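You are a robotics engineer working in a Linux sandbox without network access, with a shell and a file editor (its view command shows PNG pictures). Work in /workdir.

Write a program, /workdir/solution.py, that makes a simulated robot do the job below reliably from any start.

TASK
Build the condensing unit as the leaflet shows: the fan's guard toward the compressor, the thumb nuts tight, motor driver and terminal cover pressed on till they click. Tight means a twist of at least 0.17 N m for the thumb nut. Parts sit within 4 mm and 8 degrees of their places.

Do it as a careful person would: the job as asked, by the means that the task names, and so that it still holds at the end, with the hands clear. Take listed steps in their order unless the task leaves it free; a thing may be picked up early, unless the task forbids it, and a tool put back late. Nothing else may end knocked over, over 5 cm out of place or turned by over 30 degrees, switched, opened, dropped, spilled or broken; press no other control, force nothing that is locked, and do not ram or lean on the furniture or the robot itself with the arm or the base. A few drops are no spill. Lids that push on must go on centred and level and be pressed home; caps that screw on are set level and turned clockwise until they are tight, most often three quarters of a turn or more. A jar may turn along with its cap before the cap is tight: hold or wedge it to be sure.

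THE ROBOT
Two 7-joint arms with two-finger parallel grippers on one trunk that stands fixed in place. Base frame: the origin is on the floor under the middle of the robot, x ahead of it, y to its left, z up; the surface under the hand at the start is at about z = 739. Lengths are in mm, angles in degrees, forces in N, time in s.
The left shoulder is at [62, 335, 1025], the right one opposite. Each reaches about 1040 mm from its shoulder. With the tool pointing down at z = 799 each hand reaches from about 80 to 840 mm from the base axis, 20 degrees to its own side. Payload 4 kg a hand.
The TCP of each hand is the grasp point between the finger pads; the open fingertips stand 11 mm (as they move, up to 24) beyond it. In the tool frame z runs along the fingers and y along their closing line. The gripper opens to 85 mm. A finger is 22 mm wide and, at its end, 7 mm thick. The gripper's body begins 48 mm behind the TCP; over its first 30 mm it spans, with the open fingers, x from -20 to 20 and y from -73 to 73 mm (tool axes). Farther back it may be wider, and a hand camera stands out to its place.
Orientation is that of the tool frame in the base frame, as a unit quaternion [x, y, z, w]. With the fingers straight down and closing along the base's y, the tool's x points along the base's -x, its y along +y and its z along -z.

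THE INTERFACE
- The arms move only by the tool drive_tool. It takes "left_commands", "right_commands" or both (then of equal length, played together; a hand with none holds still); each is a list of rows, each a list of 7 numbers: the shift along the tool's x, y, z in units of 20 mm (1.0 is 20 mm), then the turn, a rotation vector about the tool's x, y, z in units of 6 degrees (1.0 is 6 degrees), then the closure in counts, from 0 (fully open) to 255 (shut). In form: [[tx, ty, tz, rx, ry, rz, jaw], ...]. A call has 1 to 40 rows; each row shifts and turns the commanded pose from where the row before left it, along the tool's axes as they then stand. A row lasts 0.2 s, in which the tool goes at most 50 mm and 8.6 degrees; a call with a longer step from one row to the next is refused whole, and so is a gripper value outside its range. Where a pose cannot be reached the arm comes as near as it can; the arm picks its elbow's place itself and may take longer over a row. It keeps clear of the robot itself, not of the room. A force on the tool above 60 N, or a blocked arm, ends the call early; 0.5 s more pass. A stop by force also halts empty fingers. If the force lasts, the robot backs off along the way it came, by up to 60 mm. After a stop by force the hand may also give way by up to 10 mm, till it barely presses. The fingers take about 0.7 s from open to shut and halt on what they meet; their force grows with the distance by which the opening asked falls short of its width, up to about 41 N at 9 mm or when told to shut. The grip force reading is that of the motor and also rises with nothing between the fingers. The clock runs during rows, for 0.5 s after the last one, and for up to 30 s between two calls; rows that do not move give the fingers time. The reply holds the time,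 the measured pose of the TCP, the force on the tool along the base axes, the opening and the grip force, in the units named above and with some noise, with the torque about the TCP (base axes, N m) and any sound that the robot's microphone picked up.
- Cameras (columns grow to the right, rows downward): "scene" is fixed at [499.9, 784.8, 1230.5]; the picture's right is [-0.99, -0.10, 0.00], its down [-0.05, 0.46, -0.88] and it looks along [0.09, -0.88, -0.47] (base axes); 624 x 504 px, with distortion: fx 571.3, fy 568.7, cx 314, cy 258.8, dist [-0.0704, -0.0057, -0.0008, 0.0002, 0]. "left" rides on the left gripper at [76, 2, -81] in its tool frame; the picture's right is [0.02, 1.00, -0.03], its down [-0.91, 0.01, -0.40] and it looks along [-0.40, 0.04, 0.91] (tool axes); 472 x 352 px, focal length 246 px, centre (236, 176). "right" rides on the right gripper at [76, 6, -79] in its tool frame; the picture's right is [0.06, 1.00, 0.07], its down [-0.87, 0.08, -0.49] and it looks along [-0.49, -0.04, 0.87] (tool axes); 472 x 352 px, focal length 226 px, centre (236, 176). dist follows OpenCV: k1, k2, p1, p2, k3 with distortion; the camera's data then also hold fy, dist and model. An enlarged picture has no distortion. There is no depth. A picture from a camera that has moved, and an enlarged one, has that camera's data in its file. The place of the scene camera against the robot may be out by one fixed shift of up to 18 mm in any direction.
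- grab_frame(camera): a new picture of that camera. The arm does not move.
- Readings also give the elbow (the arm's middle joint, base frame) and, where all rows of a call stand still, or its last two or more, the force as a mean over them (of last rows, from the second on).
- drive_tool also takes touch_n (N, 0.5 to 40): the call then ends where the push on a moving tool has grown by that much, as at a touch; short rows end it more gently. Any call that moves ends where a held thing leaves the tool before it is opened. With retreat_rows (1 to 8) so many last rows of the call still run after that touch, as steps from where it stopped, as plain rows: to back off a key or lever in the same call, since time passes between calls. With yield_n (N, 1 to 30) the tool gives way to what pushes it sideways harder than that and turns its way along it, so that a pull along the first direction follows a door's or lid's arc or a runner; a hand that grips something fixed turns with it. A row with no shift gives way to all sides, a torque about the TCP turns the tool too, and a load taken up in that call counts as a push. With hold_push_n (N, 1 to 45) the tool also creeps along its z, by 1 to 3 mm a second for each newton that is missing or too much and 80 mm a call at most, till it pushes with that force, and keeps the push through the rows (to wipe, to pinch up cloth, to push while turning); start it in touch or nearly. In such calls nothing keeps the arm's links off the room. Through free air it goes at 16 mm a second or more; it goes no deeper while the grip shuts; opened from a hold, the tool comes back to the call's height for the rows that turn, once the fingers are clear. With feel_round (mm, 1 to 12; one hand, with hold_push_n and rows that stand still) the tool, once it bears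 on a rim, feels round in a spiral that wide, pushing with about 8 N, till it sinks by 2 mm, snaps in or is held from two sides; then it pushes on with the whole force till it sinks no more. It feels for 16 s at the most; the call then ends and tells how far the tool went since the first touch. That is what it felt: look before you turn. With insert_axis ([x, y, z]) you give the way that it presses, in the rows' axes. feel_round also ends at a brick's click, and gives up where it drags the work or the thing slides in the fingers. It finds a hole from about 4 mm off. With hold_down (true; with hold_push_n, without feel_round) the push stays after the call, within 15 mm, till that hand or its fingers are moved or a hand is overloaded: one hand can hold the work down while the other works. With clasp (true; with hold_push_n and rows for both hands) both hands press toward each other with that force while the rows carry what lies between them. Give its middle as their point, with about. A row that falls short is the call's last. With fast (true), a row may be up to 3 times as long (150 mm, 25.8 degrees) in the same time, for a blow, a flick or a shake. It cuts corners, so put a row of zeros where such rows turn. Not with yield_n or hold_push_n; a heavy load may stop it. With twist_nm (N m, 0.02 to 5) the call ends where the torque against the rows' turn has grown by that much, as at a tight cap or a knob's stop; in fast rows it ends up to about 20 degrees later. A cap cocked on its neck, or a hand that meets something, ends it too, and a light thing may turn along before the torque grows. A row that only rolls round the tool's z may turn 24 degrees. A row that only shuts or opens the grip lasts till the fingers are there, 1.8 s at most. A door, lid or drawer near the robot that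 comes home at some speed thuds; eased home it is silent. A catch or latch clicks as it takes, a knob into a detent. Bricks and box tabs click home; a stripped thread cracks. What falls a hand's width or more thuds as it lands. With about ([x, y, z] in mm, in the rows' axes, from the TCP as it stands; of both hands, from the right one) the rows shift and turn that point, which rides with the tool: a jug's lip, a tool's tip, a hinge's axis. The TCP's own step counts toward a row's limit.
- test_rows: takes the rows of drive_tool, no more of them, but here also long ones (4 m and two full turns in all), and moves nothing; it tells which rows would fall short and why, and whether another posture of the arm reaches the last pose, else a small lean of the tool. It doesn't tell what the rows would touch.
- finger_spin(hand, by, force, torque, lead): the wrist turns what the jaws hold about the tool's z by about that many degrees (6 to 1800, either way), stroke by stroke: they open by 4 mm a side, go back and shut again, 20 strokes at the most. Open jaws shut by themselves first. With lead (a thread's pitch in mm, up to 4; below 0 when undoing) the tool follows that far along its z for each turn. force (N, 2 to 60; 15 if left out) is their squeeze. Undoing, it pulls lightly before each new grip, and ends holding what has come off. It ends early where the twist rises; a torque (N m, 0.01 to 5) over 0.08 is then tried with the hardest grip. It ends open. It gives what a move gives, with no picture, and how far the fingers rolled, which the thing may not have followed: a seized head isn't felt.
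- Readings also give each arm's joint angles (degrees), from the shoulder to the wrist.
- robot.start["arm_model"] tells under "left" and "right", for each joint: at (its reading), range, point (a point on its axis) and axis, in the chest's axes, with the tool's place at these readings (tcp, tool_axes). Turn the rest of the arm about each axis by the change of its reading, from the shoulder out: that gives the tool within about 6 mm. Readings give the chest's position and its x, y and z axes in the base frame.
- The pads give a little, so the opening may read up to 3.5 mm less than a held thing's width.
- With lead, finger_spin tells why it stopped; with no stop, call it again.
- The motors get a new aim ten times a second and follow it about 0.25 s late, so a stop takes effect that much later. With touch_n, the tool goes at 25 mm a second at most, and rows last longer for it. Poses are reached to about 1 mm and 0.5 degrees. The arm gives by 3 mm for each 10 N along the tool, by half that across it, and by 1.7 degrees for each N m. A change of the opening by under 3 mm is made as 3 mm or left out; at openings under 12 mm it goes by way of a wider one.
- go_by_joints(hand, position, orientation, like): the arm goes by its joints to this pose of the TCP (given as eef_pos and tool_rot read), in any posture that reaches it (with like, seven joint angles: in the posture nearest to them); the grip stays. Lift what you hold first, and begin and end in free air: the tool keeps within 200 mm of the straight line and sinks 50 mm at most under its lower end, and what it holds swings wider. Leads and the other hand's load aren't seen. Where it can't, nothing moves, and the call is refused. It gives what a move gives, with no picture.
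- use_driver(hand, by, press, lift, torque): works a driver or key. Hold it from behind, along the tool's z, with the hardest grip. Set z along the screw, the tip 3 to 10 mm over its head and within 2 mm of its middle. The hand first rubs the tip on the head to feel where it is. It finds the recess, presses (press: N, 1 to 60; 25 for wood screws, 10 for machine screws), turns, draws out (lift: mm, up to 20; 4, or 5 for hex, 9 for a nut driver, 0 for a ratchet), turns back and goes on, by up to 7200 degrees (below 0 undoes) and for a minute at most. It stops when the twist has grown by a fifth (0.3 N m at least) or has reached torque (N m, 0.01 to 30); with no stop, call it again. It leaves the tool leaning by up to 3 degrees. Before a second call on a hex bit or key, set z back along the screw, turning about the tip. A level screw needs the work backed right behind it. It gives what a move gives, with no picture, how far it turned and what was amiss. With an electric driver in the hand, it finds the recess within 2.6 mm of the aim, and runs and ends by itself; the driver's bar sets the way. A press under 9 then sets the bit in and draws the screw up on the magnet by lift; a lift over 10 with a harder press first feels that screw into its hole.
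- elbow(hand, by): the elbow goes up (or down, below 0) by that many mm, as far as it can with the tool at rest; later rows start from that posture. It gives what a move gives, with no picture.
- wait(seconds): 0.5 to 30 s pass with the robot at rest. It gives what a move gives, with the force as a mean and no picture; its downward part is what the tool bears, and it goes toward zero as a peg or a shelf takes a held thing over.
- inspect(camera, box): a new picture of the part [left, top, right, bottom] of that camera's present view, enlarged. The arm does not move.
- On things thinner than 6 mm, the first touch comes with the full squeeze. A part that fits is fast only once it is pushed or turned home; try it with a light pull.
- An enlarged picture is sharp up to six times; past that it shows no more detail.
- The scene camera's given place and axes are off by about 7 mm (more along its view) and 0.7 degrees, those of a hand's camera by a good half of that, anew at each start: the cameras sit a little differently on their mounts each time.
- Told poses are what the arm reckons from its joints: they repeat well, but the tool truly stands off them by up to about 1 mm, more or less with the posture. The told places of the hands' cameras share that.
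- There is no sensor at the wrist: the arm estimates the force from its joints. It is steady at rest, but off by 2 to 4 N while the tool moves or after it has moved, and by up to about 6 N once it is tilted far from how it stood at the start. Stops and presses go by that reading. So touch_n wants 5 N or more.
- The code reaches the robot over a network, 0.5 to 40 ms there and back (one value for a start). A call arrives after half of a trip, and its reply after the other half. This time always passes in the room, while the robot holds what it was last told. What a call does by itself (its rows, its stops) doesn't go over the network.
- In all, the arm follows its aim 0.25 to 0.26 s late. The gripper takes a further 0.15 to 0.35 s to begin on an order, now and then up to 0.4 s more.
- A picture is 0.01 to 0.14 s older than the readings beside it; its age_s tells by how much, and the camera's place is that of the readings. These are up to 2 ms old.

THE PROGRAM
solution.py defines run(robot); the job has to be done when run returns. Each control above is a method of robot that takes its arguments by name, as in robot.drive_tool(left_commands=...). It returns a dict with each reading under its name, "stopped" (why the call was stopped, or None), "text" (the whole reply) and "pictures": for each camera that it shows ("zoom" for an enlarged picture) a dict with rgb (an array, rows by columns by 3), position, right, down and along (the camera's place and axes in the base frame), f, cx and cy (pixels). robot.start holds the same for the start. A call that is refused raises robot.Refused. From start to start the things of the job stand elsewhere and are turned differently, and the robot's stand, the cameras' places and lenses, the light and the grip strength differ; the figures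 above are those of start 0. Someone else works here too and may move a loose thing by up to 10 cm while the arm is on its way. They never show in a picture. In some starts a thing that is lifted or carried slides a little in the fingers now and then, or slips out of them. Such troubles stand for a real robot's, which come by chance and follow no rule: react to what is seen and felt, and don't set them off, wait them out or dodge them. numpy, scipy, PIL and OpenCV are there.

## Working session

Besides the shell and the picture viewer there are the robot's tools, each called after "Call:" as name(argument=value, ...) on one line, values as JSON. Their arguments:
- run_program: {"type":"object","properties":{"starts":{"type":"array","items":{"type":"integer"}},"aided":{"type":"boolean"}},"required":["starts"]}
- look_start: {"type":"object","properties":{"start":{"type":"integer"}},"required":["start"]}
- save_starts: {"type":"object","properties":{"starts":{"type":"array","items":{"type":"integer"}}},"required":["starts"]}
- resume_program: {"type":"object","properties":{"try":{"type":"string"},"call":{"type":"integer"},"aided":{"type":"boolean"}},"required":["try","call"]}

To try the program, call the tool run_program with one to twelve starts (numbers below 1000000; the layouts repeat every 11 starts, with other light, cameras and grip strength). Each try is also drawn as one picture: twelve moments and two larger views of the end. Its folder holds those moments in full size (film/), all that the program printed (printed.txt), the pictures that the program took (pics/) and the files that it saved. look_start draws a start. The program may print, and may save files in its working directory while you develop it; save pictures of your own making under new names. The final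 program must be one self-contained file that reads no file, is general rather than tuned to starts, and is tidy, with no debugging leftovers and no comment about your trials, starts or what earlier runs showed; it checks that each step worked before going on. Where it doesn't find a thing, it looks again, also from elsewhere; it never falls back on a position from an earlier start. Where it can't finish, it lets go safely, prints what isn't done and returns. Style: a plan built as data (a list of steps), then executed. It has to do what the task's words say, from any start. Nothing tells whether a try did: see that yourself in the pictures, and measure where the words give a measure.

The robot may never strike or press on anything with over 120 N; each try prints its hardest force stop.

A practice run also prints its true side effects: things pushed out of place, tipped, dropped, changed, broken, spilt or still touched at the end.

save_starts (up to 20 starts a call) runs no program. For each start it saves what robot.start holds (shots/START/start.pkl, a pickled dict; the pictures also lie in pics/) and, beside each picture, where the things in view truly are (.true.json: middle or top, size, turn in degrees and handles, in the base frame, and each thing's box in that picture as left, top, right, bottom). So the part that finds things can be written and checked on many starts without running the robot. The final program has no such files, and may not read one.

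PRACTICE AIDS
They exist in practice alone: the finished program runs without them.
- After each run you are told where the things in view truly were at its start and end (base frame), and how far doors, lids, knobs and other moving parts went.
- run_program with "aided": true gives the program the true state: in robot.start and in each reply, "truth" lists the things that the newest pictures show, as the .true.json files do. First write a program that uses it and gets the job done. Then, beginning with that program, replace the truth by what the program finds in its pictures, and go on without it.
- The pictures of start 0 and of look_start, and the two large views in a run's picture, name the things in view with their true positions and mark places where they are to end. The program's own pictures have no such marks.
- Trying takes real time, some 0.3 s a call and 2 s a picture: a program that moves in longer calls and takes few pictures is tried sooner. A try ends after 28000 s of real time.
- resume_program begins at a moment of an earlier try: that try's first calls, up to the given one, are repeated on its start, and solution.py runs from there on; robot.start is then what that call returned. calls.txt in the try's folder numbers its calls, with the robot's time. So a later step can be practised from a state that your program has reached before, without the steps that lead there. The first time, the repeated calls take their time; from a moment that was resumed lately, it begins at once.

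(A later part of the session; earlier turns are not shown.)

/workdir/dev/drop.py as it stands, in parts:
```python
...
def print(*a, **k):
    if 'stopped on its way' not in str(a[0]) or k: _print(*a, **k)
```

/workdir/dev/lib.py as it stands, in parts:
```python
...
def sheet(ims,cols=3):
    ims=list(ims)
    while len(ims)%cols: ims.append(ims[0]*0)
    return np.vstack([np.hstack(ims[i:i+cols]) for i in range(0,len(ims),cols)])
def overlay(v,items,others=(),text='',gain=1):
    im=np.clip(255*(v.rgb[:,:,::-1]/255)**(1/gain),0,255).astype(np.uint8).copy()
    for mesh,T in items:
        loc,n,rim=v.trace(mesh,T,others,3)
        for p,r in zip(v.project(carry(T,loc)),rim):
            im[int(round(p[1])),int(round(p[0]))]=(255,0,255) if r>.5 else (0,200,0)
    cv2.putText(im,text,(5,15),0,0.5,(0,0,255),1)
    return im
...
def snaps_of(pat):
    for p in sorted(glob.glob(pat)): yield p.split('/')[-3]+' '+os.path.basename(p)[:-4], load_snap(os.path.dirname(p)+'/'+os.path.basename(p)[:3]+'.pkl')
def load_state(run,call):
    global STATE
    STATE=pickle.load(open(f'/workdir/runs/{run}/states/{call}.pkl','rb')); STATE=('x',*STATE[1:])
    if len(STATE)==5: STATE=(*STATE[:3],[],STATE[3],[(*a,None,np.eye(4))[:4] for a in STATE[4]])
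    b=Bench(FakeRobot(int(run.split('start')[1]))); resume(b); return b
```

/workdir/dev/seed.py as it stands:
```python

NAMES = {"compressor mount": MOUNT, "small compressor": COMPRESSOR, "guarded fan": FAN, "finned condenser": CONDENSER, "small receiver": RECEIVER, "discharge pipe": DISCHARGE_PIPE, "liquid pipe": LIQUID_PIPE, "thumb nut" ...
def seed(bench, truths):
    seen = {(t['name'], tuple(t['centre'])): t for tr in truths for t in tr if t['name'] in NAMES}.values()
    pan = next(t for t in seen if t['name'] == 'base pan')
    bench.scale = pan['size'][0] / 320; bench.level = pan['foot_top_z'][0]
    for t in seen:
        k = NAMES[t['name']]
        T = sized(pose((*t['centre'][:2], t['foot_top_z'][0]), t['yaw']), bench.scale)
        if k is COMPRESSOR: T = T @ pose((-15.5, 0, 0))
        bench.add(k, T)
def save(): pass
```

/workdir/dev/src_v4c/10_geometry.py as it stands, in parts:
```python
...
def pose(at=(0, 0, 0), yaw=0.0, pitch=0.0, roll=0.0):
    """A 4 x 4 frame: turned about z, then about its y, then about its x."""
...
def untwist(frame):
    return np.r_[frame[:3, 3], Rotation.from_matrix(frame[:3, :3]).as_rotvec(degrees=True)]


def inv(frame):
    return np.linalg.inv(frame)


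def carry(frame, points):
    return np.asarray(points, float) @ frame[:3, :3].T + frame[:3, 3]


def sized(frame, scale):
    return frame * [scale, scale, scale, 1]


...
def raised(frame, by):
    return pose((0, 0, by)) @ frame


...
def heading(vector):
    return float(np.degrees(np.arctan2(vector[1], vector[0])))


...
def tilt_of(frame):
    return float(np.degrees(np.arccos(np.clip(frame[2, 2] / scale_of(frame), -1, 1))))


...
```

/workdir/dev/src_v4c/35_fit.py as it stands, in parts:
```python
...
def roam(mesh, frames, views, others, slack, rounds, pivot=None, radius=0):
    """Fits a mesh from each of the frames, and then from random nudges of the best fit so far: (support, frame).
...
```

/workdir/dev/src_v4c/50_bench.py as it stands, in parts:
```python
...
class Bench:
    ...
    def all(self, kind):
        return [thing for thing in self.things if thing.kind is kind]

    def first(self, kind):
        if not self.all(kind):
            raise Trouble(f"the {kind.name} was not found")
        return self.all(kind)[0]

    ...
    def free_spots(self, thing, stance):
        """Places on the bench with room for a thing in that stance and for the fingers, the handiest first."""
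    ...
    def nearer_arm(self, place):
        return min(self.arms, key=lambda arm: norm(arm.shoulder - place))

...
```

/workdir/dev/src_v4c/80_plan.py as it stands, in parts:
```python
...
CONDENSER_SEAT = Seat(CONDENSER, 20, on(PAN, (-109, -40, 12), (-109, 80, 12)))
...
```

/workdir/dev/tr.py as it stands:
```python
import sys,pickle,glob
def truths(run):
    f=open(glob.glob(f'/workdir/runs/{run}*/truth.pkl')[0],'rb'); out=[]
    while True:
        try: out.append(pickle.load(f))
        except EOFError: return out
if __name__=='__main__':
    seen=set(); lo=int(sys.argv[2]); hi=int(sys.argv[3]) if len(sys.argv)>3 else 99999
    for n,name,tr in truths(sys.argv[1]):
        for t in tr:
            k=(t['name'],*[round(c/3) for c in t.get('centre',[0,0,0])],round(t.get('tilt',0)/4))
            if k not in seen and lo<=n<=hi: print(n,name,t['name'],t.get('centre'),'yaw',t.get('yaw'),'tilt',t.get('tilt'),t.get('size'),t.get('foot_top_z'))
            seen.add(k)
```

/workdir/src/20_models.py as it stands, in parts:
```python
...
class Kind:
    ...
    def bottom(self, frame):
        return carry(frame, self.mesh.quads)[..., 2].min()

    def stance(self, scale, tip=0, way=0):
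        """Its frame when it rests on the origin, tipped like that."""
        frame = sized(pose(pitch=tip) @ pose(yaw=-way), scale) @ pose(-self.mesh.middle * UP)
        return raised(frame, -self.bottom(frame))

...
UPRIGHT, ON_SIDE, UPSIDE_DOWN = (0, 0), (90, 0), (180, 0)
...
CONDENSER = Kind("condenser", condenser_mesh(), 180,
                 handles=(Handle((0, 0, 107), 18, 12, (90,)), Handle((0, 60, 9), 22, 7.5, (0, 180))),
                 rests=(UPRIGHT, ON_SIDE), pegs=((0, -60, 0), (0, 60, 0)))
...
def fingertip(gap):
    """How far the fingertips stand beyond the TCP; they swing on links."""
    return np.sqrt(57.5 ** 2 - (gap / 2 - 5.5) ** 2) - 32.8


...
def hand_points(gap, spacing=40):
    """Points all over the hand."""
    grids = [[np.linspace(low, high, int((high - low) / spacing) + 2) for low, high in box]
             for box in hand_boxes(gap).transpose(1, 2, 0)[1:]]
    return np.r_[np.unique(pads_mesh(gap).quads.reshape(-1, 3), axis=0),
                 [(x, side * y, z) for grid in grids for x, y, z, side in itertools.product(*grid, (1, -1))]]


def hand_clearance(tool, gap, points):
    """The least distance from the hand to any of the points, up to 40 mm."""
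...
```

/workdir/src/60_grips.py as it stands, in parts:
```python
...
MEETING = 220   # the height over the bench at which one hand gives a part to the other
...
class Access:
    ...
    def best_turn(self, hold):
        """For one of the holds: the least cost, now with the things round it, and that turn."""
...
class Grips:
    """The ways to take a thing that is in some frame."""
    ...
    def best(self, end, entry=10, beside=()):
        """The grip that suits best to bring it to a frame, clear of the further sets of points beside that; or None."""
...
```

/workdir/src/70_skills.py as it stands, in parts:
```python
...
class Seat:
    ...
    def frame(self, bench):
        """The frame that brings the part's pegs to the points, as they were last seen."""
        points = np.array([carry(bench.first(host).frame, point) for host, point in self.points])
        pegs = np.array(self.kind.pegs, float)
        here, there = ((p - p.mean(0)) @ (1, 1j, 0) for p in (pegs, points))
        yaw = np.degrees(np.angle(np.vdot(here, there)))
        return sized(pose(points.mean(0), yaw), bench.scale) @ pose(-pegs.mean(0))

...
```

Call:
run_program(starts=[242,243,244,245,246,247], aided=true)

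```text
start 242: the program ran to its end; ended at 437 s after 161 calls; force stops 0; side effects: none; picture: runs/043_start242/film.png
truly, at the start (base frame, mm): compressor mount middle [553.0, -300.0, 746.0], turned -79.0 degrees; compressor mount middle [604.0, -345.0, 746.0], turned -85.0 degrees; compressor mount middle [514.0, -421.0, 746.0], turned -91.0 degrees; small compressor middle [696.0, -388.0, 792.0], turned -118.0 degrees; guarded fan middle [699.0, 115.0, 782.0], turned -120.0 degrees; finned condenser middle [689.0, 255.0, 806.0], turned 88.0 degrees; small receiver middle [751.0, 195.0, 806.0], turned -68.0 degrees; discharge pipe middle [691.0, 315.0, 764.0], turned 178.0 degrees; liquid pipe middle [636.0, 195.0, 765.0], turned 178.0 degrees; thumb nut middle [481.0, -259.0, 746.0], turned -94.0 degrees; thumb nut middle [607.0, -547.0, 746.0], turned -70.0 degrees; thumb nut middle [555.0, -381.0, 746.0], turned -90.0 degrees; terminal cover middle [498.0, -304.0, 747.0], turned -121.0 degrees; motor driver middle [707.0, -522.0, 762.0], turned -25.0 degrees; parts board middle [689.0, 251.0, 746.0], turned -92.0 degrees; base pan middle [742.0, -101.0, 759.0], turned -80.0 degrees
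truly, at the end (base frame, mm): compressor mount middle [553.0, -300.0, 746.0], turned -79.0 degrees; compressor mount middle [604.0, -345.0, 746.0], turned -85.0 degrees; compressor mount middle [514.0, -421.0, 746.0], turned -91.0 degrees; small compressor middle [696.0, -388.0, 792.0], turned -118.0 degrees; guarded fan middle [695.0, 113.0, 782.0], turned -125.0 degrees; finned condenser middle [774.0, 154.0, 799.0], turned 125.0 degrees; small receiver middle [751.0, 195.0, 806.0], turned -68.0 degrees; discharge pipe middle [691.0, 315.0, 764.0], turned 178.0 degrees; liquid pipe middle [635.0, 195.0, 765.0], turned 178.0 degrees; thumb nut middle [481.0, -259.0, 746.0], turned -94.0 degrees; thumb nut middle [607.0, -547.0, 746.0], turned -70.0 degrees; thumb nut middle [555.0, -381.0, 746.0], turned -90.0 degrees; terminal cover middle [498.0, -304.0, 747.0], turned -121.0 degrees; motor driver middle [707.0, -522.0, 762.0], turned -25.0 degrees
Trouble with 'topple condenser!': toppled.
Trouble with 'set the condenser': the hands can't move the condenser as it lies.
Trouble with 'set the condenser': the hands can't move the condenser as it lies.
Trouble with 'set the condenser': the hands can't move the condenser as it lies.
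Not done: set the condenser; topple receiver!; set the receiver; topple liquid pipe!; set the liquid pipe.

start 243: the program ran to its end; ended at 314 s after 122 calls; force stops 0; side effects: cu condenser was dropped, not set down; picture: runs/043_start243/film.png
truly, at the start (base frame, mm): compressor mount middle [699.0, -69.0, 742.0], turned -41.0 degrees; compressor mount middle [750.0, -162.0, 742.0], turned -111.0 degrees; compressor mount middle [611.0, -159.0, 742.0], turned -110.0 degrees; small compressor middle [879.0, -108.0, 791.0], turned -62.0 degrees; guarded fan middle [653.0, 343.0, 781.0], turned -78.0 degrees; finned condenser middle [606.0, 511.0, 806.0], turned 89.0 degrees; small receiver middle [674.0, 448.0, 806.0], turned -68.0 degrees; discharge pipe middle [608.0, 575.0, 762.0], turned 179.0 degrees; liquid pipe middle [550.0, 446.0, 763.0], turned 179.0 degrees; thumb nut middle [685.0, -131.0, 742.0], turned -90.0 degrees; thumb nut middle [556.0, -6.0, 742.0], turned -91.0 degrees; thumb nut middle [627.0, -247.0, 742.0], turned -97.0 degrees; terminal cover middle [697.0, -214.0, 743.0], turned -95.0 degrees; motor driver middle [929.0, -252.0, 759.0], turned 13.0 degrees; base pan middle [766.0, 165.0, 756.0], turned -127.0 degrees; parts board middle [606.0, 507.0, 742.0], turned -91.0 degrees
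truly, at the end (base frame, mm): compressor mount middle [699.0, -69.0, 742.0], turned -41.0 degrees; compressor mount middle [750.0, -162.0, 742.0], turned -111.0 degrees; compressor mount middle [611.0, -159.0, 742.0], turned -110.0 degrees; small compressor middle [879.0, -108.0, 791.0], turned -62.0 degrees; guarded fan middle [653.0, 341.0, 781.0], turned -76.0 degrees; finned condenser middle [723.0, 480.0, 760.0], turned 173.0 degrees; small receiver middle [622.0, 376.0, 759.0], turned -38.0 degrees; discharge pipe middle [608.0, 579.0, 762.0], turned 179.0 degrees; liquid pipe middle [550.0, 446.0, 763.0], turned 179.0 degrees; thumb nut middle [685.0, -131.0, 742.0], turned -90.0 degrees; thumb nut middle [556.0, -6.0, 742.0], turned -91.0 degrees; thumb nut middle [627.0, -247.0, 742.0], turned -97.0 degrees; terminal cover middle [697.0, -214.0, 743.0], turned -95.0 degrees; motor driver middle [929.0, -252.0, 759.0], turned 13.0 degrees; parts board middle [606.0, 507.0, 742.0], turned -91.0 degrees
Trouble with 'topple condenser!': toppled.
Trouble with 'set the condenser': the hands can't move the condenser as it lies.
Trouble with 'set the condenser': the hands can't move the condenser as it lies.
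Trouble with 'set the condenser': the hands can't move the condenser as it lies.
Not done: set the condenser; topple receiver!; set the receiver; topple liquid pipe!; set the liquid pipe.

start 244: the program ran to its end; ended at 916 s after 322 calls; force stops 0; side effects: none; picture: runs/043_start244/film.png
truly, at the start (base frame, mm): compressor mount middle [600.0, -98.0, 743.0], turned -90.0 degrees; compressor mount middle [643.0, -213.0, 743.0], turned -92.0 degrees; compressor mount middle [650.0, -422.0, 743.0], turned -136.0 degrees; small compressor middle [763.0, -293.0, 791.0], turned -72.0 degrees; guarded fan middle [848.0, 171.0, 780.0], turned -76.0 degrees; finned condenser middle [652.0, 307.0, 805.0], turned 84.0 degrees; small receiver middle [712.0, 240.0, 805.0], turned 63.0 degrees; discharge pipe middle [659.0, 370.0, 762.0], turned 174.0 degrees; liquid pipe middle [592.0, 248.0, 763.0], turned 174.0 degrees; thumb nut middle [538.0, -136.0, 743.0], turned -56.0 degrees; thumb nut middle [523.0, -239.0, 743.0], turned -75.0 degrees; thumb nut middle [483.0, -389.0, 743.0], turned -126.0 degrees; terminal cover middle [606.0, -403.0, 744.0], turned -89.0 degrees; motor driver middle [780.0, -428.0, 760.0], turned 15.0 degrees; parts board middle [652.0, 304.0, 743.0], turned -96.0 degrees; base pan middle [764.0, -47.0, 756.0], turned -82.0 degrees
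truly, at the end (base frame, mm): compressor mount middle [600.0, -98.0, 743.0], turned -90.0 degrees; compressor mount middle [643.0, -213.0, 743.0], turned -92.0 degrees; small compressor middle [763.0, -293.0, 791.0], turned -72.0 degrees; guarded fan middle [848.0, 171.0, 780.0], turned -76.0 degrees; finned condenser middle [769.0, 62.0, 811.0], turned 98.0 degrees; small receiver middle [696.0, -35.0, 811.0], turned -137.0 degrees; discharge pipe middle [659.0, 374.0, 762.0], turned 174.0 degrees; liquid pipe middle [703.0, 10.0, 886.0], turned 81.0 degrees; thumb nut middle [538.0, -136.0, 743.0], turned -56.0 degrees; thumb nut middle [523.0, -239.0, 743.0], turned -75.0 degrees; thumb nut middle [483.0, -389.0, 743.0], turned -126.0 degrees; terminal cover middle [606.0, -403.0, 744.0], turned -89.0 degrees; motor driver middle [780.0, -428.0, 760.0], turned 15.0 degrees; parts board middle [652.0, 304.0, 743.0], turned -96.0 degrees
Trouble with 'topple condenser!': toppled.
Trouble with 'topple receiver!': toppled.
Trouble with 'set the receiver': the receiver has slipped.
Trouble with 'topple liquid pipe!': toppled.
The condensing unit is built.

start 245: the program crashed; ended at 1157 s after 263 calls; force stops 0; side effects: none; picture: runs/043_start245/film.png
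truly, at the start (base frame, mm): compressor mount middle [569.0, 12.0, 753.0], turned -56.0 degrees; compressor mount middle [632.0, -164.0, 753.0], turned -92.0 degrees; compressor mount middle [679.0, -150.0, 753.0], turned -51.0 degrees; small compressor middle [828.0, -114.0, 799.0], turned -91.0 degrees; guarded fan middle [666.0, 349.0, 789.0], turned -96.0 degrees; finned condenser middle [677.0, 495.0, 812.0], turned 79.0 degrees; small receiver middle [728.0, 427.0, 812.0], turned 65.0 degrees; discharge pipe middle [688.0, 554.0, 771.0], turned 169.0 degrees; liquid pipe middle [615.0, 445.0, 772.0], turned 169.0 degrees; thumb nut middle [540.0, -52.0, 753.0], turned -64.0 degrees; thumb nut middle [580.0, -51.0, 753.0], turned -62.0 degrees; thumb nut middle [556.0, -150.0, 753.0], turned -48.0 degrees; terminal cover middle [691.0, -195.0, 754.0], turned -91.0 degrees; motor driver middle [903.0, -262.0, 769.0], turned -37.0 degrees; parts board middle [676.0, 492.0, 753.0], turned -101.0 degrees; base pan middle [684.0, 140.0, 766.0], turned -80.0 degrees
truly, at the end (base frame, mm): compressor mount middle [569.0, 12.0, 753.0], turned -56.0 degrees; compressor mount middle [632.0, -164.0, 753.0], turned -92.0 degrees; compressor mount middle [679.0, -150.0, 753.0], turned -51.0 degrees; small compressor middle [828.0, -114.0, 799.0], turned -91.0 degrees; guarded fan middle [652.0, 306.0, 766.0], turned -80.0 degrees; finned condenser middle [663.0, 305.0, 787.0], turned 91.0 degrees; small receiver middle [728.0, 427.0, 812.0], turned 65.0 degrees; discharge pipe middle [688.0, 554.0, 771.0], turned 169.0 degrees; liquid pipe middle [615.0, 445.0, 772.0], turned 169.0 degrees; thumb nut middle [540.0, -52.0, 753.0], turned -64.0 degrees; thumb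 nut middle [580.0, -51.0, 753.0], turned -62.0 degrees; thumb nut middle [556.0, -150.0, 753.0], turned -48.0 degrees; terminal cover middle [691.0, -195.0, 754.0], turned -91.0 degrees; motor driver middle [903.0, -262.0, 769.0], turned -37.0 degrees; parts board middle [676.0, 492.0, 753.0], turned -101.0 degrees; base pan middle [684.0, 140.0, 766.0], turned -80.0 degrees
Trouble with 'topple condenser!': toppled.
Trouble with 'set the condenser': the hands can't move the condenser as it lies.
time cap

start 246: the program crashed; ended at 1188 s after 300 calls; force stops 0; side effects: none; picture: runs/043_start246/film.png
truly, at the start (base frame, mm): compressor mount middle [554.0, -301.0, 745.0], turned -58.0 degrees; compressor mount middle [534.0, -137.0, 745.0], turned -71.0 degrees; compressor mount middle [606.0, -256.0, 745.0], turned -89.0 degrees; small compressor middle [775.0, -236.0, 795.0], turned -80.0 degrees; guarded fan middle [671.0, 231.0, 784.0], turned -95.0 degrees; finned condenser middle [710.0, 373.0, 810.0], turned 89.0 degrees; small receiver middle [778.0, 307.0, 810.0], turned 67.0 degrees; discharge pipe middle [711.0, 438.0, 765.0], turned 179.0 degrees; liquid pipe middle [651.0, 306.0, 766.0], turned 179.0 degrees; thumb nut middle [583.0, -209.0, 745.0], turned -94.0 degrees; thumb nut middle [537.0, -248.0, 745.0], turned -114.0 degrees; thumb nut middle [577.0, -104.0, 745.0], turned -105.0 degrees; terminal cover middle [635.0, -414.0, 746.0], turned -101.0 degrees; motor driver middle [764.0, -341.0, 762.0], turned 10.0 degrees; base pan middle [752.0, 13.0, 759.0], turned -80.0 degrees; parts board middle [710.0, 368.0, 744.0], turned -91.0 degrees
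truly, at the end (base frame, mm): compressor mount middle [554.0, -301.0, 745.0], turned -58.0 degrees; compressor mount middle [534.0, -137.0, 745.0], turned -71.0 degrees; compressor mount middle [606.0, -256.0, 745.0], turned -89.0 degrees; small compressor middle [775.0, -236.0, 795.0], turned -80.0 degrees; guarded fan middle [675.0, 232.0, 784.0], turned -94.0 degrees; finned condenser middle [573.0, -60.0, 757.0], turned 96.0 degrees; small receiver middle [778.0, 307.0, 810.0], turned 67.0 degrees; discharge pipe middle [711.0, 438.0, 765.0], turned 179.0 degrees; liquid pipe middle [651.0, 306.0, 766.0], turned 179.0 degrees; thumb nut middle [583.0, -209.0, 745.0], turned -94.0 degrees; thumb nut middle [537.0, -248.0, 745.0], turned -114.0 degrees; thumb nut middle [576.0, -103.0, 746.0], turned -105.0 degrees; terminal cover middle [635.0, -414.0, 746.0], turned -101.0 degrees; motor driver middle [764.0, -341.0, 762.0], turned 10.0 degrees; leaflet middle [1025.0, -204.0, 868.0], turned -108.0 degrees; base pan middle [752.0, 13.0, 759.0], turned -81.0 degrees
Trouble with 'topple condenser!': toppled.
Trouble with 'set the condenser': the condenser has slipped.
time cap

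start 247: the program ran to its end; ended at 617 s after 210 calls; force stops 0; side effects: none; picture: runs/043_start247/film.png
truly, at the start (base frame, mm): compressor mount middle [629.0, -245.0, 752.0], turned -69.0 degrees; compressor mount middle [566.0, -268.0, 752.0], turned -98.0 degrees; compressor mount middle [604.0, -350.0, 752.0], turned -105.0 degrees; small compressor middle [729.0, -256.0, 801.0], turned -99.0 degrees; guarded fan middle [810.0, 173.0, 790.0], turned -93.0 degrees; finned condenser middle [680.0, 336.0, 815.0], turned 96.0 degrees; small receiver middle [754.0, 281.0, 815.0], turned -153.0 degrees; discharge pipe middle [674.0, 400.0, 771.0], turned -174.0 degrees; liquid pipe middle [632.0, 265.0, 772.0], turned -173.0 degrees; thumb nut middle [506.0, -164.0, 752.0], turned -102.0 degrees; thumb nut middle [537.0, -235.0, 752.0], turned -84.0 degrees; thumb nut middle [543.0, -384.0, 752.0], turned -63.0 degrees; terminal cover middle [654.0, -371.0, 753.0], turned -96.0 degrees; motor driver middle [676.0, -441.0, 769.0], turned 41.0 degrees; parts board middle [681.0, 332.0, 752.0], turned -84.0 degrees; base pan middle [738.0, -18.0, 766.0], turned -95.0 degrees
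truly, at the end (base frame, mm): compressor mount middle [629.0, -245.0, 752.0], turned -69.0 degrees; compressor mount middle [566.0, -268.0, 752.0], turned -98.0 degrees; compressor mount middle [604.0, -350.0, 752.0], turned -105.0 degrees; small compressor middle [729.0, -256.0, 801.0], turned -99.0 degrees; guarded fan middle [881.0, 200.0, 790.0], turned -118.0 degrees; finned condenser middle [767.0, 89.0, 821.0], turned 85.0 degrees; small receiver middle [795.0, 206.0, 763.0], turned 77.0 degrees; discharge pipe middle [674.0, 400.0, 771.0], turned -174.0 degrees; liquid pipe middle [632.0, 265.0, 772.0], turned -173.0 degrees; thumb nut middle [506.0, -164.0, 752.0], turned -102.0 degrees; thumb nut middle [537.0, -235.0, 752.0], turned -84.0 degrees; thumb nut middle [543.0, -384.0, 752.0], turned -63.0 degrees; terminal cover middle [654.0, -371.0, 753.0], turned -96.0 degrees; motor driver middle [676.0, -441.0, 769.0], turned 41.0 degrees; parts board middle [681.0, 332.0, 752.0], turned -84.0 degrees
Trouble with 'topple condenser!': toppled.
Trouble with 'topple receiver!': toppled.
Trouble with 'set the receiver': the hands can't move the receiver as it lies.
Trouble with 'set the receiver': the hands can't move the receiver as it lies.
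Trouble with 'set the receiver': the hands can't move the receiver as it lies.
Not done: set the receiver; topple liquid pipe!; set the liquid pipe.
```

```bash
cd /workdir; for r in 244 246; do echo == $r; grep -E "INJECT|\] examine|TROUBLE|\] grip |plan move|==" runs/043_start$r/dev.txt | sed -E 's/ +/ /g; s/\[ /[/g; s/([0-9])\.[0-9]+( |\]|,)/\1\2/g' | cut -c1-130; done; for r in 242 243 245 246 247; do ls runs/043_start$r/snaps/*examine*png | xargs -n1 basename | tr '\n' ' '; echo; done
```

```text
== 244
[2] == find the base pan and the parts 1
[75] == topple condenser! 146
[75] grip condenser ('left', 0, 18, 18, 0, 1, 1.2)
[87] INJECTED DROP condenser [689 241 966 ]
[87] TROUBLE toppled
[87] == trouble 167
[104] examine receiver [713 240 804] -> receiver [713 239 804] tilt 0 bottom 5 support 0.94
[110] examine condenser [689 241 966 ] -> condenser [718 297 1049] tilt 42 bottom 230 support 0.0
[122] examine condenser [590. 295. 746] -> condenser [554 307 758] tilt 89 bottom 9 support 0.78
[122] == set the condenser 394
[125] grip condenser ('left', 1, -23, 21, 0, 10, 0.2)
[136] grip condenser ('right', 0, 50, 24, 0, 0, 1.9)
[153] == topple receiver! 488
[153] grip receiver ('left', 0, 12, 12, 0, 0, 0.8)
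[165] INJECTED DROP receiver [693 114 964]
[165] TROUBLE toppled
[165] == trouble 515
[182] examine receiver [693 114 964] -> receiver [670 211 770 ] tilt 75 bottom 0 support 0.81
[182] == set the receiver 571
[185] plan move 0 (array([580. , 140. , 735]), 0)
[185] grip receiver ('left', 1, 12, -66, 0, 1, 4.2)
[192] TROUBLE the receiver has slipped
[192] == trouble 610
[215] examine receiver [580. 140. 798] -> receiver [572 146 755] tilt 90 bottom 0 support 0.92
[221] examine liquid pipe [591 242 763] -> liquid pipe [592 251 763] tilt 13 bottom 5 support 0.97
[221] == set the receiver 712
[224] plan move 0 (array([580. , 140. , 735]), 0)
[224] grip receiver ('right', 0, 20, -72, 0, 1, 4.6)
[239] grip receiver ('right', 0, 6, 6, 0, 0, 0.4)
[255] == topple liquid pipe! 780
[255] grip liquid pipe ('left', 0, 9, 22, -0, 3, 2.7)
[268] INJECTED DROP liquid pipe [616 169 857]
[268] TROUBLE toppled
[268] == trouble 801
[283] examine liquid pipe [616 169 857] -> liquid pipe [636 144 743] tilt 77 bottom 0 support 0.94
[283] == set the liquid pipe 847
[283] grip liquid pipe ('left', 21, 1, -33, -0, 7, 7.5)
[295] grip liquid pipe ('right', 0, -48, -18, 0, 0, 2.3)
== 246
[2] == find the base pan and the parts 1
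[104] examine discharge pipe [750. 305. 746] -> discharge pipe [727 311 887] tilt 90 bottom 140 support 0.0
[110] examine discharge pipe [830. 360. 746] -> discharge pipe [825 360 775] tilt 157 bottom 0 support 0.0
[116] examine discharge pipe [780. 270. 758] -> discharge pipe [772 304 833] tilt 90 bottom 0 support 0.0
[123] examine discharge pipe [730. 435. 759] -> discharge pipe [710 437 765] tilt 0 bottom 6 support 0.94
[123] == topple condenser! 394
[126] grip condenser ('left', 0, 12, 12, 0, 0, 0.8)
[137] INJECTED DROP condenser [728 215 979]
[137] TROUBLE toppled
[137] == trouble 442
[152] examine condenser [728 215 979] -> condenser [830 65 807] tilt 87 bottom 12 support 0.0
[164] examine condenser [835. 135. 760] -> condenser [837 32 801] tilt 99 bottom 0 support 0.59
[170] examine condenser [837 32 801] -> condenser [839 54 767 ] tilt 107 bottom 0 support 0.73
[170] == set the condenser 645
[174] grip condenser ('left', 1, 12, 75, 0, 1, 1.5)
[183] TROUBLE the condenser has slipped
[183] == trouble 693
[209] examine thumb nut [576 -102 745] -> thumb nut [578 -85 788] tilt 32 bottom 40 support 0.0
[215] examine condenser [560 -47 792] -> condenser [572 -58 759] tilt 82 bottom 0 support 0.7
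[221] examine condenser [572 -58 759] -> condenser [572 -58 757] tilt 82 bottom 0 support 0.75
[236] examine thumb nut [625. 285. 749] -> thumb nut [638 302 801] tilt 91 bottom 51 support 0.0
[242] examine thumb nut [770. 285. 760] -> thumb nut [755 286 749] tilt 89 bottom 0 support 0.0
[248] examine thumb nut [850. 330. 757] -> thumb nut [821 350 760] tilt 79 bottom 10 support 0.0
[254] examine thumb nut [685. 290. 749] -> thumb nut [643 303 800] tilt 93 bottom 50 support 0.0
[263] examine thumb nut [660. -95. 749] -> thumb nut [618 -78 770] tilt 153 bottom 21 support 0.0
[272] examine thumb nut [755. 270. 761] -> thumb nut [740 256 846] tilt 95 bottom 95 support 0.0
[298] examine thumb nut [850. -635. 761] -> thumb nut [891 -634 749] tilt 70 bottom 0 support 0.0
028_107_examine_condenser.png 029_123_examine_condenser.png 
026_103_examine_condenser.png 
026_103_examine_fan.png 027_109_examine_condenser.png 028_115_examine_condenser.png 029_122_examine_receiver.png 030_134_examine_fan.png 031_140_examine_fan.png 032_146_examine_fan.png 033_152_examine_fan.png 034_158_examine_fan.png 035_164_examine_fan.png 036_191_examine_fan.png 043_208_examine_fan.png 044_220_examine_fan.png 045_226_examine_fan.png 046_232_examine_fan.png 047_238_examine_fan.png 048_244_examine_fan.png 049_250_examine_fan.png 050_256_examine_fan.png 
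024_104_examine_discharge_pipe.png 025_110_examine_discharge_pipe.png 026_116_examine_discharge_pipe.png 027_123_examine_discharge_pipe.png 035_152_examine_condenser.png 036_164_examine_condenser.png 037_170_examine_condenser.png 046_209_examine_thumb_nut.png 047_215_examine_condenser.png 048_221_examine_condenser.png 049_236_examine_thumb_nut.png 050_242_examine_thumb_nut.png 051_248_examine_thumb_nut.png 052_254_examine_thumb_nut.png 053_263_examine_thumb_nut.png 054_272_examine_thumb_nut.png 055_298_examine_thumb_nut.png 
026_104_examine_condenser.png 037_148_examine_receiver.png 038_154_examine_fan.png 039_170_examine_receiver.png 040_176_examine_fan.png 
```

```bash
cd /workdir; python3 - <<'E'
import cv2,numpy as np,glob
fs=['242/snaps/029_*','243/snaps/026_*','245/snaps/028_*','246/snaps/037_*','246/snaps/048_*','247/snaps/039_*']
ims=[cv2.imread(glob.glob('runs/043_start'+f)[0]) for f in fs]
cv2.imwrite('view/s.png',cv2.resize(np.vstack([np.hstack([i[:,472:] for i in ims[k:k+2]]) for k in (0,2,4)]),None,fx=.75,fy=.75,interpolation=cv2.INTER_AREA))
E
grep -E "^\[(17[4-9]|18[0-3])\]" runs/043_start246/dev.txt | sed -E 's/ +/ /g; s/\[ /[/g; s/([0-9]\.[0-9])[0-9]+( |\]|,)/\1\2/g' | cut -c1-150; python3 dev/tr.py 043_start246 172 190 | grep condenser | cut -c1-100;  grep -E "^\[(18[5-9]|19[0-2])\]" runs/043_start244/dev.txt | sed -E 's/ +/ /g; s/\[ /[/g; s/([0-9]\.[0-9])[0-9]+( |\]|,)/\1\2/g' | cut -c1-150; python3 dev/tr.py 043_start244 184 200 | grep receiver | cut -c1-100
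```

```text
[174] grip condenser ('left', 1, 12, 75, 0.0, 1.1, 1.5)
[176] sight condenser [777.4 53.7 789.9] 175.4 moved [-2.2 -0.2 0.8 0.5 1.0 -0.5] support 0.7
[179] gripped -0.1 48.7 [0.5 0.0 0.4 -0. -0.0 0.0] [-0.8 0.5 3. ]
[181] in hand condenser [0.0 0.0 0.0 0.1 -0.0 0.0] support 0.8 [-0.2 0.0 0.2 0. -1.2 -0. ] 0.81
[183] in hand condenser [-0.3 0.2 -0.0 -0.2 -0.4 -0.3] support 0.3 [-2.5 -0. 1.5 0. -3.2 0. ] 0.41
[183] in hand condenser [-0.3 0.2 -0.0 -0.2 -0.4 -0.3] support 0.3 slid [-4.1 -0. 3.4 0. 6.3 0. ] 0.46
[183] in hand condenser [-4.1 -0. 3.4 0. 6.3 0. ] support 0.4 [-5.0 -0.0 3.9 0. -0.6 0. ] 0.43
[183] in hand condenser [-4.1 -0. 3.4 0. 6.3 0. ] support 0.4 [2.0 -0. -0.2 0. -36.8 -0. ] 0.52
[183] TROUBLE the condenser has slipped
[183] == trouble 693
180 drive_tool finned condenser [840.0, 54.0, 795.0] yaw -7.0 tilt 108 [23.0, 146.0, 134.0] [761.0, 
182 drive_tool finned condenser [562.0, -63.0, 958.0] yaw 158.0 tilt 85 [23.0, 146.0, 134.0] [925.0,
185 drive_tool finned condenser [563.0, -63.0, 958.0] yaw 159.0 tilt 85 [23.0, 146.0, 134.0] [925.0,
186 drive_tool finned condenser [563.0, -62.0, 799.0] yaw 160.0 tilt 85 [23.0, 146.0, 134.0] [766.0,
187 drive_tool finned condenser [566.0, -62.0, 800.0] yaw 160.0 tilt 85 [23.0, 146.0, 134.0] [764.0,
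188 drive_tool finned condenser [569.0, -62.0, 802.0] yaw 159.0 tilt 84 [23.0, 146.0, 134.0] [764.0,
189 drive_tool finned condenser [573.0, -60.0, 757.0] yaw 96.0 tilt 82 [23.0, 146.0, 134.0] [736.0, 
[185] plan move 0.5 (array([580. , 140. , 735.3]), 0)
[185] grip receiver ('left', 1, 12, -66, 0.0, 1.6, 4.2)
[187] sight receiver [681.2 150.1 754.1] -0.8 moved [-0.0 -0.1 -0.6 -0.7 -0.3 -0.7] support 0.87
[190] gripped -0.0 35.7 [-0.0 -0.2 -0.8 -0.1 -0.1 -0.0] [1.3 -0.7 1. ]
[192] in hand receiver [-0.3 -0.1 -0. 0.0 -0.0 -0.1] support 0.2 [2.2 0. -2.7 -0. 0.0 0. ] 0.23
[192] in hand receiver [-0.3 -0.1 -0. 0.0 -0.0 -0.1] support 0.2 slid [-4.5 -0. -4.7 -0. -0.6 0. ] 0.27
[192] in hand receiver [-4.5 -0. -4.7 -0. -0.6 0. ] support 0.2 [-5.3 -0.7 5.6 0. 3.4 -0. ] 0.29
[192] in hand receiver [-4.5 -0. -4.7 -0. -0.6 0. ] support 0.2 slid [3.6 -0.4 -2.0 0. -47.2 -0. ] 0.53
[192] TROUBLE the receiver has slipped
[192] == trouble 610
191 drive_tool small receiver [662.0, 237.0, 856.0] yaw 55.0 tilt 29 [39.0, 39.0, 127.0] [787.0, 924
194 drive_tool small receiver [613.0, 169.0, 842.0] yaw -24.0 tilt 30 [39.0, 39.0, 127.0] [773.0, 91
195 drive_tool small receiver [606.0, 147.0, 841.0] yaw -35.0 tilt 31 [39.0, 39.0, 127.0] [772.0, 91
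196 drive_tool small receiver [606.0, 146.0, 842.0] yaw -35.0 tilt 31 [39.0, 39.0, 127.0] [773.0, 91
197 drive_tool small receiver [605.0, 146.0, 803.0] yaw -35.0 tilt 31 [39.0, 39.0, 127.0] [734.0, 87
198 drive_tool small receiver [572.0, 148.0, 754.0] yaw -80.0 tilt 91 [39.0, 39.0, 127.0] [727.0, 78
```

View /workdir/view/s.png

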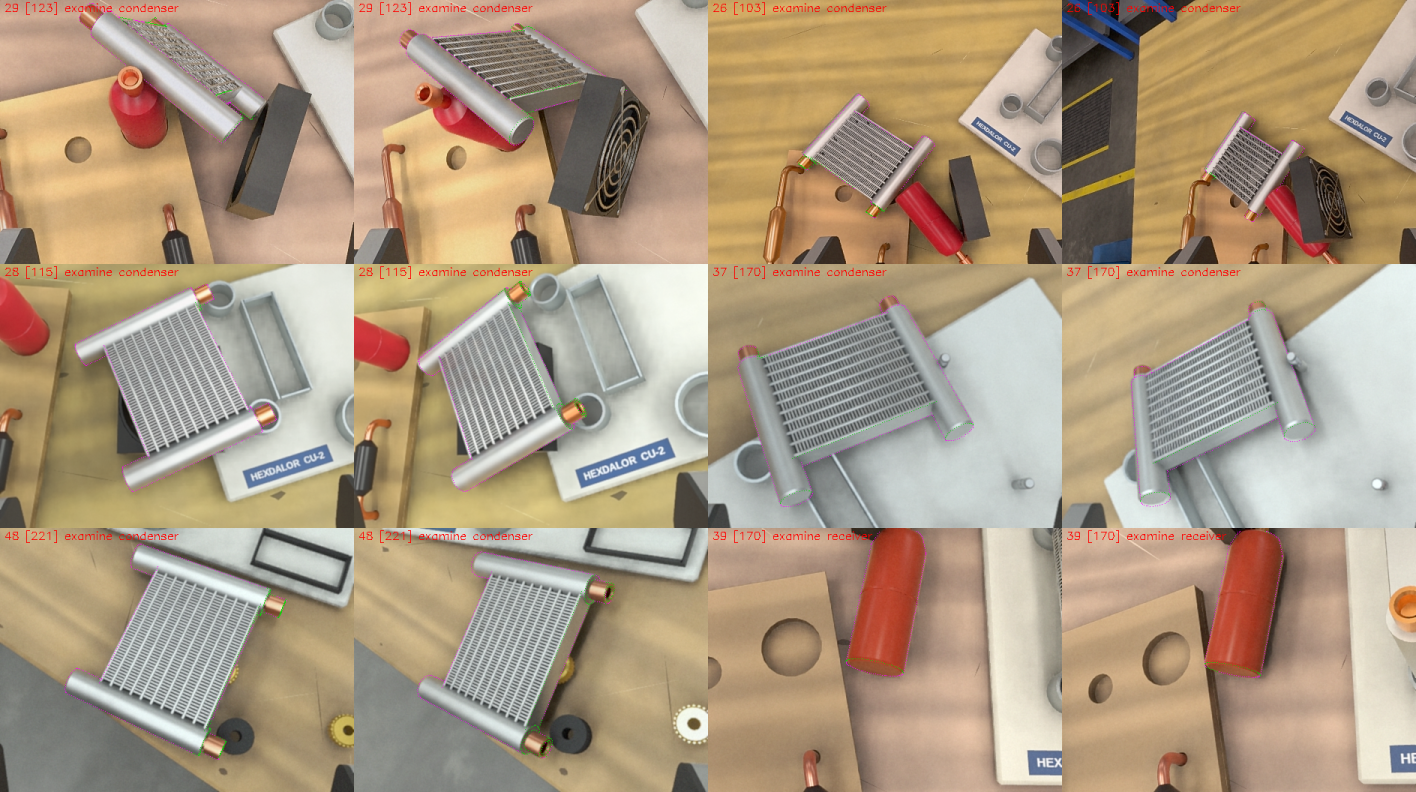

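```bash
cd /workdir && cat > dev/m6.py <<'E'
exec(open('/workdir/dev/lib.py').read())
def why(run,call,kind):
    b=load_state(run,call); t=b.first(kind); print(run,call,t.middle,round(tilt_of(t.frame)),kind.bottom(t.frame)-b.level)
    for fee,h,A in Grips(b,t,t.frame,range(len(kind.handles)),[b.nearer_arm(t.at)]).ways:
        tools=A.tools.reshape(-1,4,4); body=hand_points(round(A.gap)); bottom=kind.bottom(t.frame)
        heights = tools[:, 2, :3] @ body.T + tools[:, 2, 3:] - min(bottom, b.level + 16)
        down=tools[:,2,2]<-.25; floor=down&(heights > np.where(body[:, 2] > -30, 1, 8)).all(1); reach=np.isfinite(A.costs).ravel()
        room=[max([hand_clearance(T,A.gap,A.points) for T in tools[reach]],default=-1)]
        ok=[round(float(A.best_turn(k)[0])) for k in range(len(A.holds)) if np.isfinite(A.best_turn(k)[0])]
        print('  ',fee,h.at,len(tools),'down',down.sum(),'floor',floor.sum(),'reach',reach.sum(),'room',np.round(room,1),'ok',ok)
for a in sys.argv[1:]:
    r,c,k=a.split(':'); why(r,int(c),globals()[k])
E
ls runs/043_start24{2,3,5,7}/states | tr '\n' ' '; echo; python3 dev/m6.py 043_start242:123:CONDENSER 043_start243:103:CONDENSER 043_start245:191:CONDENSER 043_start247:180:RECEIVER 2>&1 | tail -40
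```

```text
runs/043_start242/states: 123.pkl 126.pkl 138.pkl 149.pkl 2.pkl 78.pkl 90.pkl  runs/043_start243/states: 103.pkl 106.pkl 108.pkl 115.pkl 2.pkl 76.pkl 88.pkl  runs/043_start245/states: 195.pkl 2.pkl 259.pkl 76.pkl 88.pkl  runs/043_start247/states: 104.pkl 122.pkl 133.pkl 180.pkl 189.pkl 198.pkl 2.pkl 75.pkl 87.pkl 
043_start242 123 [774.06 154.26 799.35] 90 0.0
   0 (0, 0, 107) 36 down 13 floor 11 reach 0 room [-1] ok []
   1 (0, 60, 9) 144 down 50 floor 26 reach 2 room [0.] ok []
   15 (0, 0, 107) 36 down 13 floor 11 reach 0 room [-1] ok []
   16 (0, 60, 9) 144 down 50 floor 26 reach 2 room [0.] ok []
   20 (0, 0, 107) 38 down 14 floor 11 reach 0 room [-1] ok []
   21 (0, 60, 9) 124 down 40 floor 20 reach 2 room [0.] ok []
   20 (0, 0, 107) 36 down 13 floor 11 reach 0 room [-1] ok []
   21 (0, 60, 9) 124 down 40 floor 20 reach 2 room [0.] ok []
043_start243 103 [723.07 479.63 756.97] 84 0.0
   0 (0, 0, 107) 34 down 0 floor 0 reach 0 room [-1] ok []
   1 (0, 60, 9) 152 down 62 floor 49 reach 10 room [0.9] ok []
   15 (0, 0, 107) 34 down 0 floor 0 reach 0 room [-1] ok []
   16 (0, 60, 9) 152 down 62 floor 49 reach 10 room [2.2] ok [22]
   20 (0, 0, 107) 34 down 0 floor 0 reach 0 room [-1] ok []
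   21 (0, 60, 9) 128 down 50 floor 33 reach 12 room [40.] ok [3, 2, 3, 3, 8]
   20 (0, 0, 107) 34 down 0 floor 0 reach 0 room [-1] ok []
   21 (0, 60, 9) 128 down 50 floor 29 reach 12 room [30.5] ok [11, 3, 4]
Traceback (most recent call last):
  File "/workdir/dev/m6.py", line 12, in <module>
    r,c,k=a.split(':'); why(r,int(c),globals()[k])
                        ~~~^^^^^^^^^^^^^^^^^^^^^^^
  File "/workdir/dev/m6.py", line 3, in why
    b=load_state(run,call); t=b.first(kind); print(run,call,t.middle,round(tilt_of(t.frame)),kind.bottom(t.frame)-b.level)
  File "<string>", line 65, in load_state
FileNotFoundError: [Errno 2] No such file or directory: '/workdir/runs/043_start245/states/191.pkl'
```

```bash
cd /workdir && python3 dev/m6.py 043_start245:195:CONDENSER 043_start247:180:RECEIVER 2>&1 | tail -40; cat > dev/m7.py <<'E'
exec(open('/workdir/dev/lib.py').read())
for run,call in (('043_start243',103),('043_start245',195)):
    bench=load_state(run,call); thing=bench.first(CONDENSER); seat=CONDENSER_SEAT; start=thing.frame
    print(len(bench.free_spots(thing,CONDENSER.stance(bench.scale,*ON_SIDE))))
    for (giver, taker), yaw in itertools.product(list(itertools.permutations(bench.arms))[:1], (0, -25, 25,-50,50)):
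        meeting = pose((560, 0, bench.level + MEETING), yaw, roll=45 * giver.side) @ sized(pose(yaw=90), bench.scale)
        taking = Grips(bench, thing, meeting, arms=[taker]).best(seat.frame(bench), seat.entry)
        g0=Grips(bench, thing, start, [1], [giver]).best(meeting, -10)
        print(run,yaw,taking and taking.note,g0 and g0.note)
    print(seat.frame(bench)[:3,3],heading(seat.frame(bench)[:,0]))
E
python3 dev/m7.py
```

```text
043_start245 195 [663.78 304.63 786.05] 81 17.033944391449722
   0 (0, 0, 107) 38 down 0 floor 0 reach 0 room [-1] ok []
   1 (0, 60, 9) 144 down 58 floor 43 reach 43 room [0.] ok []
   15 (0, 0, 107) 38 down 0 floor 0 reach 0 room [-1] ok []
   16 (0, 60, 9) 144 down 58 floor 43 reach 43 room [0.] ok []
   20 (0, 0, 107) 38 down 0 floor 0 reach 0 room [-1] ok []
   21 (0, 60, 9) 124 down 48 floor 30 reach 30 room [0.] ok []
   20 (0, 0, 107) 38 down 0 floor 0 reach 0 room [-1] ok []
   21 (0, 60, 9) 124 down 48 floor 27 reach 27 room [0.] ok []
043_start247 180 [795.98 206.45 765.08] 90 0.0
   0 (0, 0, 84) 1128 down 390 floor 70 reach 13 room [7.4] ok [4, 5, 5, 6, 8, 9, 10, 8]
   1 (0, 0, 124) 1032 down 352 floor 125 reach 18 room [0.] ok []
   15 (0, 0, 84) 1128 down 390 floor 70 reach 13 room [6.2] ok [5, 6, 7, 8, 10, 11, 11, 9]
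   16 (0, 0, 124) 1032 down 352 floor 139 reach 18 room [0.] ok []
   20 (0, 0, 84) 1152 down 398 floor 90 reach 20 room [8.3] ok [6]
   21 (0, 0, 124) 1008 down 341 floor 151 reach 27 room [0.] ok []
   20 (0, 0, 84) 1152 down 398 floor 68 reach 20 room [13.] ok [15, 1, 2, 2, 3, 5]
   21 (0, 0, 124) 960 down 322 floor 127 reach 11 room [0.] ok []
0
043_start243 0 None ('left', 21, 24, -15, 0.0, 2.0, 1.1)
043_start243 -25 None ('left', 21, 24, -15, 0.0, 2.0, 0.6)
043_start243 25 None ('left', 21, -24, 15, 0.0, 2.8, 0.1)
043_start243 -50 None ('left', 21, 24, -15, 0.0, 2.0, 0.3)
043_start243 50 None ('left', 21, -24, 15, 0.0, 2.8, 0.0)
[847.21 239.55 748.02] -127.00235393149117
0
043_start245 0 ('right', 0, 55, 36, 0.0, 0.3, 2.8) None
043_start245 -25 ('right', 0, -58, -42, 0.0, 0.0, 3.8) None
043_start245 25 ('right', 0, 55, 36, 0.0, 0.2, 2.8) None
043_start245 -50 ('right', 0, -58, -42, 0.0, 0.0, 3.8) None
043_start245 50 ('right', 0, 55, 36, 0.0, 0.2, 2.8) None
[683.74 243.88 757.73] -79.51009006584088
```

```bash
cd /workdir && ls runs/043_start246/snaps/*_183_* runs/043_start244/snaps/*_192_*; cat > dev/m8.py <<'E'
exec(open('/workdir/dev/lib.py').read())
ims=[]
for pat in ('runs/043_start246/snaps/*_183_*png','runs/043_start244/snaps/*_192_*png','runs/041_start231/snaps/*_939_*png'):
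  for name,(kind,T,seed_,views,others,tool,gap) in snaps_of('/workdir/'+pat):
    mesh=kind.mesh; pivot = tool @ pose((0, 0, fingertip(gap) - 8)); ims.append(overlay(views[0],[(mesh,T)],others,name))
    for slack,rad in (((3,0,2,0,3,0),0),((4,1,4,4,4,4),0)):
        t0=time.time()
        slides = [raised(pivot @ pose((shift, 0, 0), pitch=swing) @ inv(pivot) @ seed_, -drop) for drop, shift, swing in itertools.product((0,4,8),[0],range(-90,90,4))]
        s,F=roam(mesh,slides,views,others,slack,60,pivot); print(name,slack,round(s,2),untwist(inv(pivot)@F@inv(seed_)@pivot),carry(F,mesh.middle),tilt_of(F),round(time.time()-t0))
        ims.append(overlay(views[0],[(mesh,F)],others,str(round(s,2))))
cv2.imwrite('/workdir/view/s.png',sheet(ims,3))
E
python3 dev/m8.py
```

```text
runs/043_start244/snaps/045_192_held_receiver.png
runs/043_start246/snaps/040_183_held_condenser.png
043_start246 040_183_held_condenser (3, 0, 2, 0, 3, 0) 0.53 [  2.05  -0.    -0.32   0.   -36.83  -0.  ] [560.59 -62.73 973.59] 81.55866502504193 6
043_start246 040_183_held_condenser (4, 1, 4, 4, 4, 4) 0.59 [  3.49  -0.43  -0.42   0.47 -42.69   0.42] [561.15 -63.42 968.36] 87.42284263103106 5
043_start244 045_192_held_receiver (3, 0, 2, 0, 3, 0) 0.79 [  4.19  -0.98  -2.55   0.   -47.58  -0.  ] [662.35 236.93 855.92] 28.810432117362573 4
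043_start244 045_192_held_receiver (4, 1, 4, 4, 4, 4) 0.94 [  3.06  -0.59  -1.33   0.25 -47.05  -0.68] [662.36 237.38 854.76] 29.169465412508064 4
041_start231 220_939_held_condenser (3, 0, 2, 0, 3, 0) 0.57 [ 10.44   0.35  -7.58  -0.   -83.06   0.  ] [694.56  80.76 966.27] 174.2368356343827 8
041_start231 220_939_held_condenser (4, 1, 4, 4, 4, 4) 0.57 [ -0.28  -1.91  -0.54   9.7  -32.37   0.62] [672.07 118.58 913.15] 125.23685975236114 6
```

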